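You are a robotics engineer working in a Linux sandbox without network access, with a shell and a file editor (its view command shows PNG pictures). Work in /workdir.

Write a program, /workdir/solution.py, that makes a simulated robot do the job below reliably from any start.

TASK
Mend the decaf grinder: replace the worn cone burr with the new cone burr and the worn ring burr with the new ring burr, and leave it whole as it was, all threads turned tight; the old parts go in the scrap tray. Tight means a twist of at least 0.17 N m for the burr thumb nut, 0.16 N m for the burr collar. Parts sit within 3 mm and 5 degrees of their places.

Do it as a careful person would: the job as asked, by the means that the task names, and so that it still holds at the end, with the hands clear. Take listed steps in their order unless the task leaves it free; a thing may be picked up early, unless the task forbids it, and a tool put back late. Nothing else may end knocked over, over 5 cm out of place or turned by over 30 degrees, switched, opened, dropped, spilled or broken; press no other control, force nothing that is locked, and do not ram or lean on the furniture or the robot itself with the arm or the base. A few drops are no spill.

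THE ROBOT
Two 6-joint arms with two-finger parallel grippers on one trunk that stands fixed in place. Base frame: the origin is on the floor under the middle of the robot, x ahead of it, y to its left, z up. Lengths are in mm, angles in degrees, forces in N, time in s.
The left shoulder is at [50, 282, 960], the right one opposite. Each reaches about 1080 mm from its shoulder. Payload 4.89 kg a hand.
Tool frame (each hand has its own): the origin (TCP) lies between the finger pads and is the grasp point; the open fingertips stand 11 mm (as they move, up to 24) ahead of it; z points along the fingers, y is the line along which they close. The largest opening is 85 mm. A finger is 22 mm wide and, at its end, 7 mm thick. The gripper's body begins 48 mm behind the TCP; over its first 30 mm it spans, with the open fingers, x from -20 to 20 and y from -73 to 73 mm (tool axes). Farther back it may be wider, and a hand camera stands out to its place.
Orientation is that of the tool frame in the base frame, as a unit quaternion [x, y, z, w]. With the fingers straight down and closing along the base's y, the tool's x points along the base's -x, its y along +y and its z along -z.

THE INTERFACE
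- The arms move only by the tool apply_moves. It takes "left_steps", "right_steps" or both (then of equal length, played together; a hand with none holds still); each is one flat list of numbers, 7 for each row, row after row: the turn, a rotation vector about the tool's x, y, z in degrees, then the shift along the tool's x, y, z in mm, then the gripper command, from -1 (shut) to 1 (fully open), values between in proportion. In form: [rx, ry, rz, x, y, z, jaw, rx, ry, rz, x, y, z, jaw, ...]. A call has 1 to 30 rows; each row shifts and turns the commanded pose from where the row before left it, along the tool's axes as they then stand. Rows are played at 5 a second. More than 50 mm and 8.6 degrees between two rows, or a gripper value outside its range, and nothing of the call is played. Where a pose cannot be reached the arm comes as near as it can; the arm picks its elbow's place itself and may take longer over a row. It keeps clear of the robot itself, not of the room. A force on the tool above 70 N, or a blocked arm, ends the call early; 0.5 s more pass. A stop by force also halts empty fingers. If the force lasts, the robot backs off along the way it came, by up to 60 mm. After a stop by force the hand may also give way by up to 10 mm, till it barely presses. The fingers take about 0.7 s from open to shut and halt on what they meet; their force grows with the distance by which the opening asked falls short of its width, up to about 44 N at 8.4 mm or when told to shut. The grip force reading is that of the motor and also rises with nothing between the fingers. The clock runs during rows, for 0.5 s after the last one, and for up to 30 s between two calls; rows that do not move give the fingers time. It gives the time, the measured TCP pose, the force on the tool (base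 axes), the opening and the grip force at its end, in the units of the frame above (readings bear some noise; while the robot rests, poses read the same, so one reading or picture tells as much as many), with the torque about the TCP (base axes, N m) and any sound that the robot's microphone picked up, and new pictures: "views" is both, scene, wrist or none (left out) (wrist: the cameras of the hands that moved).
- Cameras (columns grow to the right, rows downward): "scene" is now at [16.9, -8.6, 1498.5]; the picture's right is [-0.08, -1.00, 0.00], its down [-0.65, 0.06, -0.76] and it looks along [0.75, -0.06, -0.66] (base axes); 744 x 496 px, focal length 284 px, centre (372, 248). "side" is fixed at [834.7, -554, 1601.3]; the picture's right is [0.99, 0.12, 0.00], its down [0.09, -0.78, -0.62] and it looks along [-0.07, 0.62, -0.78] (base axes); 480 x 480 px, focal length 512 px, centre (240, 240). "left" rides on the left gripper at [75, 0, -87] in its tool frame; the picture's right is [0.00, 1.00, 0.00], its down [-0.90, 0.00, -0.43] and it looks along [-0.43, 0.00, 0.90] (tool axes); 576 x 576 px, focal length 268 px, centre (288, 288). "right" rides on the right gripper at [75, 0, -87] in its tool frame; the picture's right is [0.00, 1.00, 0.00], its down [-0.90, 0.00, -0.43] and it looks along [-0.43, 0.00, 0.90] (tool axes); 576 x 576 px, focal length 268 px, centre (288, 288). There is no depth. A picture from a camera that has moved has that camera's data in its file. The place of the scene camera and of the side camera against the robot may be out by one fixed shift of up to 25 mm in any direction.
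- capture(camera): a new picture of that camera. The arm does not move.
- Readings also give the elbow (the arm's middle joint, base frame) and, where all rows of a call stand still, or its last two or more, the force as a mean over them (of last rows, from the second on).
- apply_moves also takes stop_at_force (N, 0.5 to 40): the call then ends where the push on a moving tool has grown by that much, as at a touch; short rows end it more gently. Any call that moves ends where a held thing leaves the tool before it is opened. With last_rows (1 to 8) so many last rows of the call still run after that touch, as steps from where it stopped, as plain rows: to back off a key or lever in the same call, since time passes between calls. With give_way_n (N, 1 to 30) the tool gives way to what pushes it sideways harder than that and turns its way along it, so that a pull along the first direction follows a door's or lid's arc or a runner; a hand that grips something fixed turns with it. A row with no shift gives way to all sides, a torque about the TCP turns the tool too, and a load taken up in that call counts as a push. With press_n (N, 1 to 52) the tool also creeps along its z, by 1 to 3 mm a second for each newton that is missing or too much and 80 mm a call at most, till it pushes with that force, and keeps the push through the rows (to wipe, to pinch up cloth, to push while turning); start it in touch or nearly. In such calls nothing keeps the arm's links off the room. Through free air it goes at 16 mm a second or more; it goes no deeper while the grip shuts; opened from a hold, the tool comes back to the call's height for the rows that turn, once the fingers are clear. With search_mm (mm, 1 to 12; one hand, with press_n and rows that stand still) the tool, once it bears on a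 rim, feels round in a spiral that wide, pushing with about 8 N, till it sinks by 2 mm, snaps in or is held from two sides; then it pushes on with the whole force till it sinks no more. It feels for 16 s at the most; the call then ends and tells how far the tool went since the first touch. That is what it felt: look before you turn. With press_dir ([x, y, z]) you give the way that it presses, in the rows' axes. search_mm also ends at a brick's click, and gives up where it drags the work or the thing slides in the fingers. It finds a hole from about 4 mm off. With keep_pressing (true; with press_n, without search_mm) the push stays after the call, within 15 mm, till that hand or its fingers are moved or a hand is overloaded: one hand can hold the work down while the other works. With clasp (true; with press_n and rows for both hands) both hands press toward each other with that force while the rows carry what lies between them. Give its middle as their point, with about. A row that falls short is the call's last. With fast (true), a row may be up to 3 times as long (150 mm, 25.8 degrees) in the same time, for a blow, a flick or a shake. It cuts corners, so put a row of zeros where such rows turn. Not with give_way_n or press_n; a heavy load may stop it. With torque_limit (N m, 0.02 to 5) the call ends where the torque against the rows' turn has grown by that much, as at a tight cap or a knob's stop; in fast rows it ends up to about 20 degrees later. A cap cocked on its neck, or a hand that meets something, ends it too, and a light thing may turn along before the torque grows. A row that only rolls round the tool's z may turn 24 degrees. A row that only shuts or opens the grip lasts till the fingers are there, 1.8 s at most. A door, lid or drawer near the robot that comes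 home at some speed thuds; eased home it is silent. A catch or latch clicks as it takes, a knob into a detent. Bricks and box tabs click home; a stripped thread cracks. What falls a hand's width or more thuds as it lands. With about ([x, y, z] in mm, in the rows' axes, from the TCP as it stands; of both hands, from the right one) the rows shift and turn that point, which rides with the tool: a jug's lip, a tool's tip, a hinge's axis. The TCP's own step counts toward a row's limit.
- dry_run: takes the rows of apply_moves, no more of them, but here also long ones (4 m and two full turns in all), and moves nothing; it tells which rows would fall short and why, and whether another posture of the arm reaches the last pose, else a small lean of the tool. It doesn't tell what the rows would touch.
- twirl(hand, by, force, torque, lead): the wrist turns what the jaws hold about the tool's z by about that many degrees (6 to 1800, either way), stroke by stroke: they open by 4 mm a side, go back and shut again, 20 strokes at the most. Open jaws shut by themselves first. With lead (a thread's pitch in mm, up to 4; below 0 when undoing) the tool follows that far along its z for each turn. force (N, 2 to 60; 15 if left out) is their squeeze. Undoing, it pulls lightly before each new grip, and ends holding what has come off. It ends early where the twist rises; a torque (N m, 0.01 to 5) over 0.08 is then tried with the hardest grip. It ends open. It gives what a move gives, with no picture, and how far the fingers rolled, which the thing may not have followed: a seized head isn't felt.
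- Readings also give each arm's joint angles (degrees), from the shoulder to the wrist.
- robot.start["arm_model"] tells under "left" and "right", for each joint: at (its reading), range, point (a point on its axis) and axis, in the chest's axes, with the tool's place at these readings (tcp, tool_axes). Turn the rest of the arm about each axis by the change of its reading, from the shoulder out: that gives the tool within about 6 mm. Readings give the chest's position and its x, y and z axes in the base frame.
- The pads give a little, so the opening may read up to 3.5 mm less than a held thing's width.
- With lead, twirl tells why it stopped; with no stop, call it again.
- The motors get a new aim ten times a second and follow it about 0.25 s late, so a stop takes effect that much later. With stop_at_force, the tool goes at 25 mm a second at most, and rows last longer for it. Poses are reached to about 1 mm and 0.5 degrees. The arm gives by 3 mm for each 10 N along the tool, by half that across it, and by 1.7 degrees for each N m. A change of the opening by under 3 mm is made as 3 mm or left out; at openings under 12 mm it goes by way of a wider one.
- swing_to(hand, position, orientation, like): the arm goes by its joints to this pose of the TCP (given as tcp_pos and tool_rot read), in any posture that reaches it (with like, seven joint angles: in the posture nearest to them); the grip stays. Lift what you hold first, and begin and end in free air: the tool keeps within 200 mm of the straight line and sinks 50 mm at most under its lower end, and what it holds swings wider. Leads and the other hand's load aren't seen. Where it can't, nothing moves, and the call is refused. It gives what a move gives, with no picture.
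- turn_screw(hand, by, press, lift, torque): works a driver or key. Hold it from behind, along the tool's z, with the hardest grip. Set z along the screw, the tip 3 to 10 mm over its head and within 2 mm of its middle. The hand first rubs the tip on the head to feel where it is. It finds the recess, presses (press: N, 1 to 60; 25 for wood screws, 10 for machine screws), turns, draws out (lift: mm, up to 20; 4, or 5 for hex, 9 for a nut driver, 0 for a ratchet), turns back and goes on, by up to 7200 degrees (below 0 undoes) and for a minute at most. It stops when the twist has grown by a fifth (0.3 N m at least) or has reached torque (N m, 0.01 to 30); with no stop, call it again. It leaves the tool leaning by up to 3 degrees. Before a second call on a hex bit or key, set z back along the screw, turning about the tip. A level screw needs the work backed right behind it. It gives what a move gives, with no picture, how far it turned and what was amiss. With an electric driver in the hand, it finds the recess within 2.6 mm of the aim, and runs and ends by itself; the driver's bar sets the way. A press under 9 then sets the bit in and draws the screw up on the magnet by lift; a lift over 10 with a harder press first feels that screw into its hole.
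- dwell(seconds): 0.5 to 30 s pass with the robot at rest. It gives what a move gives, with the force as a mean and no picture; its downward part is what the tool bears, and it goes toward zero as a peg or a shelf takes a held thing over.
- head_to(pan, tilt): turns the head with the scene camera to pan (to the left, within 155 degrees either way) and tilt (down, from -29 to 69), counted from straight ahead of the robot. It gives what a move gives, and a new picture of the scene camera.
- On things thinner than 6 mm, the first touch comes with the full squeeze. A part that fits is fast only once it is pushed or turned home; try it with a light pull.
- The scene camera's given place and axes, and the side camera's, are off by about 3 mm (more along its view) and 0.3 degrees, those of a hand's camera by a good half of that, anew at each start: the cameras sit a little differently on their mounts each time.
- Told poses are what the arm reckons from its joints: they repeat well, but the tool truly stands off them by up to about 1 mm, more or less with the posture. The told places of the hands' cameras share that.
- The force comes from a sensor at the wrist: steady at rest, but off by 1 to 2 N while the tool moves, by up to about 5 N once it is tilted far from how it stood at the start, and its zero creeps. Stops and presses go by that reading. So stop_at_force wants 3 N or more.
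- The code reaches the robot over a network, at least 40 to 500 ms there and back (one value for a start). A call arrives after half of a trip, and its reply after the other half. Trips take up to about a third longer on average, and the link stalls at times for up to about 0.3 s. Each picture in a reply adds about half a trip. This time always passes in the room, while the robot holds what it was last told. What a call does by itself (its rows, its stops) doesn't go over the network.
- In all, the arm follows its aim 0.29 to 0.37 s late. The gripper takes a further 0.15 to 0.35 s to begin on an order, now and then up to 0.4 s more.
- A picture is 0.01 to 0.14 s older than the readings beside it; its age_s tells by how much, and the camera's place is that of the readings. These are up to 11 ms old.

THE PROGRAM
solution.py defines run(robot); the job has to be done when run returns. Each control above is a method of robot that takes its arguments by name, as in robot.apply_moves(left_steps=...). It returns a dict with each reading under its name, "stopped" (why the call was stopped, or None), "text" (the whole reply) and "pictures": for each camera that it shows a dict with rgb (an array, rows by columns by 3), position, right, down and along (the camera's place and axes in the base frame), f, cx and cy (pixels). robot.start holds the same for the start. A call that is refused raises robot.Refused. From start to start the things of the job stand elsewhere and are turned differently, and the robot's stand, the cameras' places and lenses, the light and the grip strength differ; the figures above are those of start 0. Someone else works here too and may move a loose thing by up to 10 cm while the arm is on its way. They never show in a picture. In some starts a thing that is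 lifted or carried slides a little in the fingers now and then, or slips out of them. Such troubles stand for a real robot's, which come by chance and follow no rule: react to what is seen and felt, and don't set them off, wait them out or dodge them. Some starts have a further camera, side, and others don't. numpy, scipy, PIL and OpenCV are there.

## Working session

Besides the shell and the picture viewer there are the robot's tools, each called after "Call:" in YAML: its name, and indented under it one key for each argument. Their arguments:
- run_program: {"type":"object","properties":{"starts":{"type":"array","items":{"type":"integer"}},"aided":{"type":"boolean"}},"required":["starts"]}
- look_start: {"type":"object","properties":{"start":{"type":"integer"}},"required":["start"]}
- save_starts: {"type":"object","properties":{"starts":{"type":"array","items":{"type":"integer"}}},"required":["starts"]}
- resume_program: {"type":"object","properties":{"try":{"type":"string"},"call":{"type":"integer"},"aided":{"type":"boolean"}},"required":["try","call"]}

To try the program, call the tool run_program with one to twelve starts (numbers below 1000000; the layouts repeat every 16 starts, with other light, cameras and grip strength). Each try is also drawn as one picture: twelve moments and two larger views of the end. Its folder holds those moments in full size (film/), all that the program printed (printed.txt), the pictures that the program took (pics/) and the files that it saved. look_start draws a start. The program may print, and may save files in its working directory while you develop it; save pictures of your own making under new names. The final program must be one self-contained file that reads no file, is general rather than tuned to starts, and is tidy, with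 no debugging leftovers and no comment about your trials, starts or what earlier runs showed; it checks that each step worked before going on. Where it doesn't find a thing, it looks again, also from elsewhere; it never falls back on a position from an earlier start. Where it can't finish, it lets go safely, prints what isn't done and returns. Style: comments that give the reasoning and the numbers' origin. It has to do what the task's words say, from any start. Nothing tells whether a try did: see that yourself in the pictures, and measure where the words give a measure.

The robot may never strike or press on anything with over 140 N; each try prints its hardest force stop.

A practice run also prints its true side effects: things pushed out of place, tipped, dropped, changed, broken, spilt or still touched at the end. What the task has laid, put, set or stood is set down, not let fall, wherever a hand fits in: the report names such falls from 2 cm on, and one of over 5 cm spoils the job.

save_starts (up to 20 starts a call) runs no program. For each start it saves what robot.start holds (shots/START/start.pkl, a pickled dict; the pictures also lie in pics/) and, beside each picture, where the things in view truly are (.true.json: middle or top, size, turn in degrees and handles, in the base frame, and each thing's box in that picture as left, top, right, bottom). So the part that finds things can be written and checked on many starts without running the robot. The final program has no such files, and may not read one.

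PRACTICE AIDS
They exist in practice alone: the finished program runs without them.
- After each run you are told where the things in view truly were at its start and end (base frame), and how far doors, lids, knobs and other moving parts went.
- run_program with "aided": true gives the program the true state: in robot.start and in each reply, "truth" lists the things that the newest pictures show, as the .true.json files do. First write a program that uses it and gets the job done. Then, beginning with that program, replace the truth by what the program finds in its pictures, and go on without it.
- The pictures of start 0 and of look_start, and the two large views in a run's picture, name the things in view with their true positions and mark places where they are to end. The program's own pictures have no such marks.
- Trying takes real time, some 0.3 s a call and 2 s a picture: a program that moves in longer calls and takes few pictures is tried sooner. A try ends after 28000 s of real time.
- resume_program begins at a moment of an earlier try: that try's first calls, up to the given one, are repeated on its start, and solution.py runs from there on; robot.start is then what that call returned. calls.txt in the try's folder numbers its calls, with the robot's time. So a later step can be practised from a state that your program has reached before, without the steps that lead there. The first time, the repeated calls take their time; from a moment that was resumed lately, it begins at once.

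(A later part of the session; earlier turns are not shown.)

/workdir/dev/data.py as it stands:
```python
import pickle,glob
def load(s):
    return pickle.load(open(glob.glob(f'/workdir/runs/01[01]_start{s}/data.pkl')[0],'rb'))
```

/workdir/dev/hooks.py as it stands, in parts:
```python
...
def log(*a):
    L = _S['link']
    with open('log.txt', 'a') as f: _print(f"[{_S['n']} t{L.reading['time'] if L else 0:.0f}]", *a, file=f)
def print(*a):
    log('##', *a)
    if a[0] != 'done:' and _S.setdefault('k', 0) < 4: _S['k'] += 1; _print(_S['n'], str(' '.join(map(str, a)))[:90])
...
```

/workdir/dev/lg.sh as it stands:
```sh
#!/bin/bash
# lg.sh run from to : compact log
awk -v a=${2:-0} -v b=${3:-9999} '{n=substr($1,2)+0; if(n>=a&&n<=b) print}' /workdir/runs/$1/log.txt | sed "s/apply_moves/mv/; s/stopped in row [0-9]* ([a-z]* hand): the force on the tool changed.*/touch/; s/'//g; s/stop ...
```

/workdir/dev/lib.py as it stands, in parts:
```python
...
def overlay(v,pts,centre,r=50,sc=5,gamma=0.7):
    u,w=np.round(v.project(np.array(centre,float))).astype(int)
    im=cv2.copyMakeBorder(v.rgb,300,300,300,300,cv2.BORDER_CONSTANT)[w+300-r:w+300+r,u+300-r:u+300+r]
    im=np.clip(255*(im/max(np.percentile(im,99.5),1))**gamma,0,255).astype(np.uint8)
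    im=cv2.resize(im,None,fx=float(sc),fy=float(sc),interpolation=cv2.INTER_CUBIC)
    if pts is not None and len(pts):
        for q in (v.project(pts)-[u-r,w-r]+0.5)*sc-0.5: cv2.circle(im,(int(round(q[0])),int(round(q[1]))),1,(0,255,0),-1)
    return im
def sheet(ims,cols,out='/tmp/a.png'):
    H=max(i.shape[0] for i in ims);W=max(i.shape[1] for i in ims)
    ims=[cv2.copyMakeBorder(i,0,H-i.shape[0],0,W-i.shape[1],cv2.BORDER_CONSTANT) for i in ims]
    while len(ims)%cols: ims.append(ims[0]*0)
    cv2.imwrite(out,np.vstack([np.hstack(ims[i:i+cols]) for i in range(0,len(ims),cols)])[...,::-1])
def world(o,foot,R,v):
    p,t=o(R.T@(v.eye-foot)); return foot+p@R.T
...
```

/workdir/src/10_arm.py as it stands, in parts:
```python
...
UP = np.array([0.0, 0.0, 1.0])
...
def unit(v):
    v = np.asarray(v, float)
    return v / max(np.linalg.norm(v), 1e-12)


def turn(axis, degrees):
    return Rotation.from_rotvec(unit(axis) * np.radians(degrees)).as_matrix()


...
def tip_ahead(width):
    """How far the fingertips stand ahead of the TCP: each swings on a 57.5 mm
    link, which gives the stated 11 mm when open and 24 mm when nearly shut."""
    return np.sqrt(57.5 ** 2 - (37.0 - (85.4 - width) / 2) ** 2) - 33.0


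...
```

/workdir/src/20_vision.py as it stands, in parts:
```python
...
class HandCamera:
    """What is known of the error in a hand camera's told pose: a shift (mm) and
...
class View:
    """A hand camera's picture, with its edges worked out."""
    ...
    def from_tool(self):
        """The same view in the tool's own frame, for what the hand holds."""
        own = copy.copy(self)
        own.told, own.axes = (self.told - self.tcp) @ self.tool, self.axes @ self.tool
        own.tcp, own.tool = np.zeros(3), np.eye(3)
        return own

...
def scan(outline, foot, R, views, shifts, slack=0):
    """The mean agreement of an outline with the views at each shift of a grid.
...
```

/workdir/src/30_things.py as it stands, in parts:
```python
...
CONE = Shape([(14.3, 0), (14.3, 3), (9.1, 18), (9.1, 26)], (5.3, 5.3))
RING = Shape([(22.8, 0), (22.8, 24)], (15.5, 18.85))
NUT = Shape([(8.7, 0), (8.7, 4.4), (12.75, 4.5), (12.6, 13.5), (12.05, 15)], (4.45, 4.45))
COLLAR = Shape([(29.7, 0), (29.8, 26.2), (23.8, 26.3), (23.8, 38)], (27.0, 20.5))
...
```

```bash
cd /workdir && grep -il "crack\|thud\|click" runs/01[45]*/log.txt; grep -ih "crack\|thud\|click" runs/01[45]*/log.txt | cut -c1-250 | head; cat > dev/t17.py <<'EOF'
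# in-hand fit offline
from lib import *
import re
SH={'collar':(COLLAR,60,'burr collar'),'nut':(NUT,25.2,'burr thumb nut'),'worn ring burr':(RING,45.8,None),'new ring burr':(RING,45.8,None),'worn cone burr':(CONE,18.6,None),'new cone burr':(CONE,18.6,None)}
def check(view,hold,shape,waist,tool):
    (foot,R),outline=hold,shape.outline
    fall=unit((-UP@tool)*[1,0,1])
    shifts=np.arange(-3,14,0.5)[:,None,None]*fall+np.arange(-1.5,1.6,0.5)[:,None]*[0,1,0]
    pads=(tip_ahead(waist)-5)*UP
    res=[]
    for pivot in range(-30,31,3):
        Q=turn([0,1,0],pivot); at=pads+Q@(foot-pads)
        sc=scan(outline,at,Q@R,[view],shifts)
        i=np.unravel_index(sc.argmax(),sc.shape); res.append((sc[i],pivot,shifts[i]))
    return res[10],max(res,key=lambda r:r[0])
for f in sorted(glob.glob('/workdir/runs/014*/log.txt')):
    run=f.split('/')[-2]; hold=None
    for l in open(f):
        m=re.match(r'\[(\d+) t\d+\] (pick|check_hold) ',l)
        if not m: continue
        if m[2]=='pick': hold=None; continue
        p=pickle.load(open(f'/workdir/runs/{run}/v{m[1]}.pkl','rb')); p['rgb']=cv2.imdecode(p['jpg'],1)
        cam=HandCamera(); cam.error=p['error']; v=View(p,cam,p['tcp'],p['R'],p['width'])
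        hold=hold or p['hold']; shape,waist,nm=SH[p['load']]
        t=[t for t in p['truth'] if t['name']==(nm or p['load'])]
        mid=hold[0]+hold[1][:,2]*shape.height/2
        tr=((np.array(t[0]['centre'])-p['tcp'])@p['R']-mid) if t else np.zeros(3)*np.nan
        a,b=check(v.from_tool(),hold,shape,waist,p['R'])
        print(run[9:],m[1],p['load'][:9],f"{a[0]:.2f} y{a[2][1]:.1f} z{a[2][2]:.1f} | {b[0]-a[0]:.2f} p{b[1]} z{b[2][2]:.1f} | true",np.round(tr,1),t[0].get('tilt') if t else '')
EOF
cd dev && python t17.py
```

```text
0 92 collar 0.66 y-0.5 z5.5 | 0.10 p-3 z3.0 | true [1.2 0.3 0.2] 0
0 96 collar 0.65 y-0.5 z5.5 | 0.08 p-3 z3.0 | true [1.2 0.6 0.8] 1
0 115 worn ring 0.79 y0.5 z-0.5 | 0.00 p0 z-0.5 | true [-0.5  0.4 -0.8] 0
0 119 worn ring 0.81 y1.0 z-0.5 | 0.00 p0 z-0.5 | true [-0.8  0.3 -1. ] 2
0 158 nut 0.68 y0.5 z1.5 | 0.00 p0 z1.5 | true [ 1.   0.2 -0.3] 0
0 181 worn cone 0.66 y-0.5 z0.5 | 0.00 p0 z0.5 | true [-0.3  0.  -0.6] 0
0 208 new cone  0.63 y0.0 z0.5 | 0.02 p3 z1.0 | true [-0.6 -0.4 -0.4] 2
0 241 nut 0.67 y0.5 z-0.5 | 0.00 p0 z-0.5 | true [-1.   0.4 -1. ] 1
0 243 nut 0.69 y0.0 z-1.0 | 0.01 p3 z-0.5 | true [-0.2 -0.1 -0.5] 2
0 302 new ring  0.68 y0.0 z1.0 | 0.01 p-3 z1.0 | true [-0.6 -0.4 -0.8] 0
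0 334 collar 0.82 y0.5 z-0.5 | 0.00 p0 z-0.5 | true [-0.9  0.5 -0.7] 0
1 94 collar 0.51 y1.5 z-1.5 | 0.06 p3 z-0.5 | true [-1.6  0.2  1.4] 0
1 117 worn ring 0.76 y-0.5 z-0.5 | 0.00 p0 z-0.5 | true [0.9 0.3 0.5] 0
1 155 nut 0.59 y0.0 z-3.0 | 0.02 p3 z-2.5 | true [-0.9  0.1  0.9] 0
1 159 nut 0.60 y0.0 z-3.0 | 0.02 p3 z-2.5 | true [-0.8  0.5  0.3] 0
1 179 worn cone 0.72 y-1.5 z1.0 | 0.02 p3 z1.0 | true [1.4 0.1 0.3] 1
1 182 worn cone 0.73 y-1.0 z1.5 | 0.02 p3 z1.5 | true [ 1.1  0.6 -0. ] 2
1 211 new cone  0.56 y0.5 z0.0 | 0.00 p0 z0.0 | true [1.6 0.4 1. ] 0
1 247 nut 0.64 y-0.5 z0.0 | 0.00 p0 z0.0 | true [1.  0.2 1. ] 1
1 320 new ring  0.63 y-1.0 z-0.5 | 0.00 p0 z-0.5 | true [ 1.1  0.2 -0.7] 0
1 322 new ring  0.60 y-1.0 z-0.5 | 0.00 p0 z-0.5 | true [0.1 0.  0.5] 1
1 356 collar 0.70 y-0.5 z0.0 | 0.00 p0 z0.0 | true [ 0.2  0.1 -0.1] 0
10 149 collar 0.69 y0.0 z0.0 | 0.00 p0 z0.0 | true [-0.1  0.2  0.6] 1
10 170 worn ring 0.74 y-0.5 z0.0 | 0.00 p0 z0.0 | true [-0.1 -0.8 -0.5] 0
10 215 nut 0.65 y-1.0 z-1.0 | 0.01 p3 z-0.5 | true [-0.4 -1.  -0.7] 0
10 235 worn cone 0.64 y0.5 z-1.0 | 0.00 p0 z-1.0 | true [-0.4  0.7 -1.3] 0
10 266 new cone  0.78 y0.5 z-0.5 | 0.01 p3 z-1.0 | true [ 0.3  0.1 -0.5] 2
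10 291 new cone  0.68 y-0.5 z0.5 | 0.00 p0 z0.5 | true [-0.2 -0.2 -0.3] 0
10 322 nut 0.65 y-0.5 z-1.0 | 0.02 p-3 z-0.5 | true [-1.1 -0.1 -0.2] 0
10 396 new ring  0.78 y0.5 z-0.5 | 0.00 p0 z-0.5 | true [-0.5 -0.3 -1. ] 1
10 424 new ring  0.72 y-0.5 z1.5 | 0.01 p-3 z1.5 | true [ 0.7 -0.2 -0. ] 0
10 462 collar 0.79 y-1.0 z0.0 | 0.00 p0 z0.0 | true [-1.  -0.8 -1. ] 0
13 96 collar 0.75 y1.0 z0.0 | 0.00 p0 z0.0 | true [-0.3  0.3  0.3] 0
13 115 worn ring 0.76 y-0.5 z-0.5 | 0.00 p0 z-0.5 | true [-1.1  0.1 -0.1] 0
13 146 nut 0.72 y0.5 z1.5 | 0.01 p3 z2.0 | true [0.1 0.4 1.7] 0
13 166 worn cone 0.69 y0.5 z0.5 | 0.05 p3 z-1.0 | true [-0.5  0.6 -0.2] 0
13 193 worn cone 0.68 y-1.0 z0.5 | 0.00 p0 z0.5 | true [ 0.6 -0.  -0.3] 0
13 221 new cone  0.62 y0.0 z-0.5 | 0.03 p3 z-0.5 | true [-1.5  0.4 -0.2] 2
13 251 nut 0.71 y0.5 z-1.0 | 0.01 p3 z-0.5 | true [ 0.1  0.4 -0.4] 0
13 253 nut 0.71 y0.5 z-1.0 | 0.01 p3 z-0.5 | true [ 0.   0.8 -0.5] 2
13 319 new ring  0.71 y0.0 z1.5 | 0.00 p0 z1.5 | true [ 0.8  0.1 -0.1] 0
13 347 collar 0.77 y1.5 z-0.5 | 0.00 p0 z-0.5 | true [ 0.3  0.  -1.1] 0
2 85 collar 0.68 y-1.5 z0.0 | 0.02 p3 z0.5 | true [-1.1  0.2  0.5] 1
2 88 collar 0.65 y-1.5 z-1.0 | 0.00 p0 z-1.0 | true [-0.9  0.1 -0. ] 1
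2 109 worn ring 0.71 y-0.5 z0.0 | 0.00 p0 z0.0 | true [ 0.7 -0.2 -0.8] 0
2 142 nut 0.68 y-0.5 z-1.0 | 0.01 p-3 z-0.5 | true [-0.2 -0.2 -0.5] 1
2 162 worn cone 0.60 y0.0 z-1.5 | 0.01 p3 z-1.5 | true [-0.5  0.1 -0.6] 0
2 191 new cone  0.61 y-0.5 z1.0 | 0.00 p0 z1.0 | true [-0.4  0.3  3.3] 0
2 193 new cone  0.59 y-0.5 z1.5 | 0.02 p-3 z2.5 | true [-0.7  0.4  3.7] 1
2 226 nut 0.68 y-0.5 z-0.5 | 0.01 p3 z0.5 | true [ 0.4 -0.3 -0.1] 1
2 228 nut 0.67 y-0.5 z-0.5 | 0.03 p3 z0.0 | true [ 0.3  0.5 -1.3] 1
2 293 new ring  0.63 y0.0 z-0.5 | 0.03 p-3 z0.0 | true [ 0.9 -0.3 -0.6] 0
2 326 collar 0.75 y-0.5 z0.5 | 0.00 p0 z0.5 | true [ 0.5 -0.2 -1.4] 0
3 101 collar 0.75 y0.5 z0.5 | 0.00 p0 z0.5 | true [ 0.5 -0.1  0.8] 0
3 120 worn ring 0.69 y1.0 z0.5 | 0.00 p0 z0.5 | true [ 0.4  0.2 -0. ] 0
3 158 nut 0.72 y0.5 z-1.5 | 0.02 p3 z-1.0 | true [ 0.  -0.   0.5] 1
3 179 worn cone 0.68 y-0.5 z0.5 | 0.01 p-3 z0.0 | true [ 0.7 -0.1 -0.3] 0
3 204 new cone  0.64 y0.5 z0.5 | 0.04 p3 z0.0 | true [0.7 0.1 0.4] 1
3 238 nut 0.70 y0.5 z0.0 | 0.01 p3 z0.5 | true [ 1.4 -0.  -0.6] 0
3 324 new ring  0.78 y0.5 z0.0 | 0.00 p0 z0.0 | true [-0.  -0.6  0.3] 0
3 354 new ring  0.59 y0.5 z-0.5 | 0.00 p0 z-0.5 | true [ 0.   0.1 -0.6] 0
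3 356 new ring  0.62 y1.5 z-1.0 | 0.00 p0 z-1.0 | true [ 0.8  0.6 -1. ] 3
3 389 collar 0.77 y0.5 z0.0 | 0.00 p0 z0.0 | true [ 0.4 -0.3  0.1] 0
7 97 collar 0.73 y0.0 z3.5 | 0.00 p0 z3.5 | true [ 0.5 -0.5  1.3] 0
7 100 collar 0.77 y-0.5 z3.0 | 0.00 p0 z3.0 | true [ 0.5 -0.5  1.3] 0
7 119 worn ring 0.81 y-0.5 z0.0 | 0.00 p0 z0.0 | true [-0.6 -0.3 -0.5] 0
7 154 nut 0.66 y-1.0 z3.5 | 0.00 p3 z4.0 | true [ 0.7 -0.6  2.1] 0
7 157 nut 0.63 y-0.5 z3.5 | 0.00 p0 z3.5 | true [ 0.2 -0.1  1.5] 1
7 176 worn cone 0.69 y0.5 z0.0 | 0.00 p-3 z-0.5 | true [-0.4 -0.4 -0.6] 1
7 179 worn cone 0.69 y0.5 z-1.0 | 0.00 p0 z-1.0 | true [-0.7 -0.2  0.5] 1
7 183 worn cone 0.55 y-0.5 z-1.5 | 0.00 p0 z-1.5 | true [-0.8 -0.2  0.2] 1
7 208 new cone  0.64 y-0.5 z-1.5 | 0.00 p0 z-1.5 | true [-2.1 -0.2 -0.2] 0
7 262 nut 0.68 y-0.5 z0.0 | 0.00 p3 z0.5 | true [-0.6 -0.1 -0.3] 0
7 264 nut 0.69 y-0.5 z0.0 | 0.00 p0 z0.0 | true [-0.8  0.3 -0.6] 1
7 341 new ring  0.75 y-1.0 z-0.5 | 0.00 p0 z-0.5 | true [-0.9 -0.2  0.4] 0
7 370 collar 0.76 y-0.5 z-0.5 | 0.00 p0 z-0.5 | true [-1.4 -0.1 -0.4] 0
9 89 collar 0.64 y-1.5 z-0.5 | 0.00 p0 z-0.5 | true [-0.8 -0.5  1.5] 0
9 93 collar 0.64 y1.5 z0.0 | 0.00 p0 z0.0 | true [-0.8  0.   0.7] 0
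9 97 collar 0.73 y-1.5 z0.0 | 0.00 p0 z0.0 | true [-1.  -0.1  1. ] 2
9 101 collar 0.68 y-1.0 z-0.5 | 0.00 p0 z-0.5 | true [-0.8  0.1  1.1] 2
9 105 collar 0.69 y1.0 z0.5 | 0.00 p0 z0.5 | true [-1.6 -0.3  1. ] 1
9 109 collar 0.74 y-1.5 z-0.5 | 0.00 p0 z-0.5 | true [-0.7  0.3  0.7] 1
9 113 collar 0.67 y1.0 z1.0 | 0.00 p0 z1.0 | true [-1.4  0.   1.3] 2
9 138 worn ring 0.78 y0.0 z-1.0 | 0.00 p0 z-1.0 | true [ 1.3 -0.2 -0. ] 0
```

```bash
cd /workdir && W=260 dev/lg.sh 014_start2 189 212; grep -h "search_mm" runs/014*/log.txt | cut -c1-330 | sed 's/.*w [0-9.]* |//' 
```

```text
[191 t620] check_hold new cone burr crept 3.8 [-0.7 -0.4 46.8] pivot -1.2 mid [799.7 15.1 899.6] true [799.0, 16.0, 900.0] y-126.0 t0
[193 t621] check_hold new cone burr crept 0.4 [-0.3 -0.2 46.8] pivot -1.2 mid [798.1 16.3 903. ] true [798.0, 17.0, 903.0] y-126.0 t1
[199 t632] mv {saf4} [797.3, 17.0, 900.0] F [-0.2, -1.2, -0.6] T 0.02 w 18.8 | touch
[200 t639] mv {press_n: 8, search_mm: 4} [797.8, 17.2, 894.1] F [-1.4, 0.1, 0.6] T 0.01 w 18.8 | stopped in row 3 (left hand): it sank and bears again, or is held from | the left tool went since the first touch: [0.2, 0.0, -0.4]
[200 t639] lower new cone burr True at [799. 15.9 847.3] off [ 0.1 0.7 -0. ]
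[205 t644] gauge new cone burr -1.39 q 0.41 true [799.0, 17.0, 861.0] y-126.0 t0
[205 t644] ## done: fit the new cone burr
[205 t644] ===== screw_on nut
 stopped in row 3 (right hand): it sank and bears again, or is held fro | the right tool went since the first touch: [0.1, 0.1, -9.2]
 stopped in row 3 (right hand): it sank and bears again, or is held fro | the right tool went since the first touch: [1.0, 1.0, -4.9]
 stopped in row 3 (left hand): it sank and bears again, or is held from | the left tool went since the first touch: [1.2, -0.3, -5.0]
 stopped in row 3 (left hand): it sank and bears again, or is held from | the left tool went since the first touch: [0.2, 0.0, -0.4]
 stopped in row 3 (right hand): it sank and bears again, or is held fro | the right tool went since the first touch: [1.6, 0.9, -4.8]
```

```bash
cd /workdir && grep -h "gauge new" runs/014*/log.txt | cut -c1-100; cat > dev/t18.py <<'EOF'
from lib import *
import re
ims=[]
for f in sorted(glob.glob('/workdir/runs/014*/log.txt')):
    run=f.split('/')[-2]
    for l in open(f):
        m=re.match(r'\[(\d+) t\d+\] gauge new cone',l)
        if m:
            st=pickle.load(open(sorted(glob.glob(f'/workdir/runs/{run}/state*.pkl'),key=lambda s:int(re.findall(r'state(\d+)',s)[0]))[-1],'rb'))
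            p=pickle.load(open(f'/workdir/runs/{run}/v{m[1]}.pkl','rb')); p['rgb']=cv2.imdecode(p['jpg'],1)
            cam=HandCamera(); cam.error=p['error']; v=View(p,cam,p['tcp'],p['R'],p['width'])
            foot=st['bench']['grinder']+76*UP
            ims.append(overlay(v,world(CONE.outline,foot,np.eye(3),v),foot+13*UP,50,3))
sheet(ims,4)
EOF
cd dev && python t18.py
```

```text
[218 t696] gauge new cone burr -0.04 q 0.65 true [844.0, -63.0, 861.0] y-167.0 t0
[313 t982] gauge new ring burr 0.92 q 0.64 true [845.0, -63.0, 860.0] y128.0 t0
[222 t726] gauge new cone burr 1.11 q 0.59 true [814.0, -117.0, 861.0] y113.0 t0
[335 t1049] gauge new ring burr 0.44 q 0.69 true [813.0, -116.0, 860.0] y97.0 t0
[301 t899] gauge new cone burr 1.09 q 0.66 true [835.0, -89.0, 861.0] y129.0 t0
[436 t1293] gauge new ring burr 1.30 q 0.67 true [834.0, -89.0, 860.0] y-85.0 t0
[232 t740] gauge new cone burr 0.78 q 0.52 true [838.0, 55.0, 861.0] y-57.0 t0
[327 t1041] gauge new ring burr 0.56 q 0.71 true [838.0, 55.0, 860.0] y85.0 t0
[205 t644] gauge new cone burr -1.39 q 0.41 true [799.0, 17.0, 861.0] y-126.0 t0
[302 t927] gauge new ring burr 1.54 q 0.70 true [800.0, 16.0, 860.0] y82.0 t0
[215 t720] gauge new cone burr 0.30 q 0.62 true [864.0, -178.0, 861.0] y-80.0 t0
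[368 t1108] gauge new ring burr 0.82 q 0.64 true [864.0, -179.0, 860.0] y124.0 t0
[219 t751] gauge new cone burr 1.18 q 0.58 true [838.0, -66.0, 861.0] y-121.0 t0
[350 t1135] gauge new ring burr 0.47 q 0.66 true [838.0, -65.0, 860.0] y-67.0 t0
```

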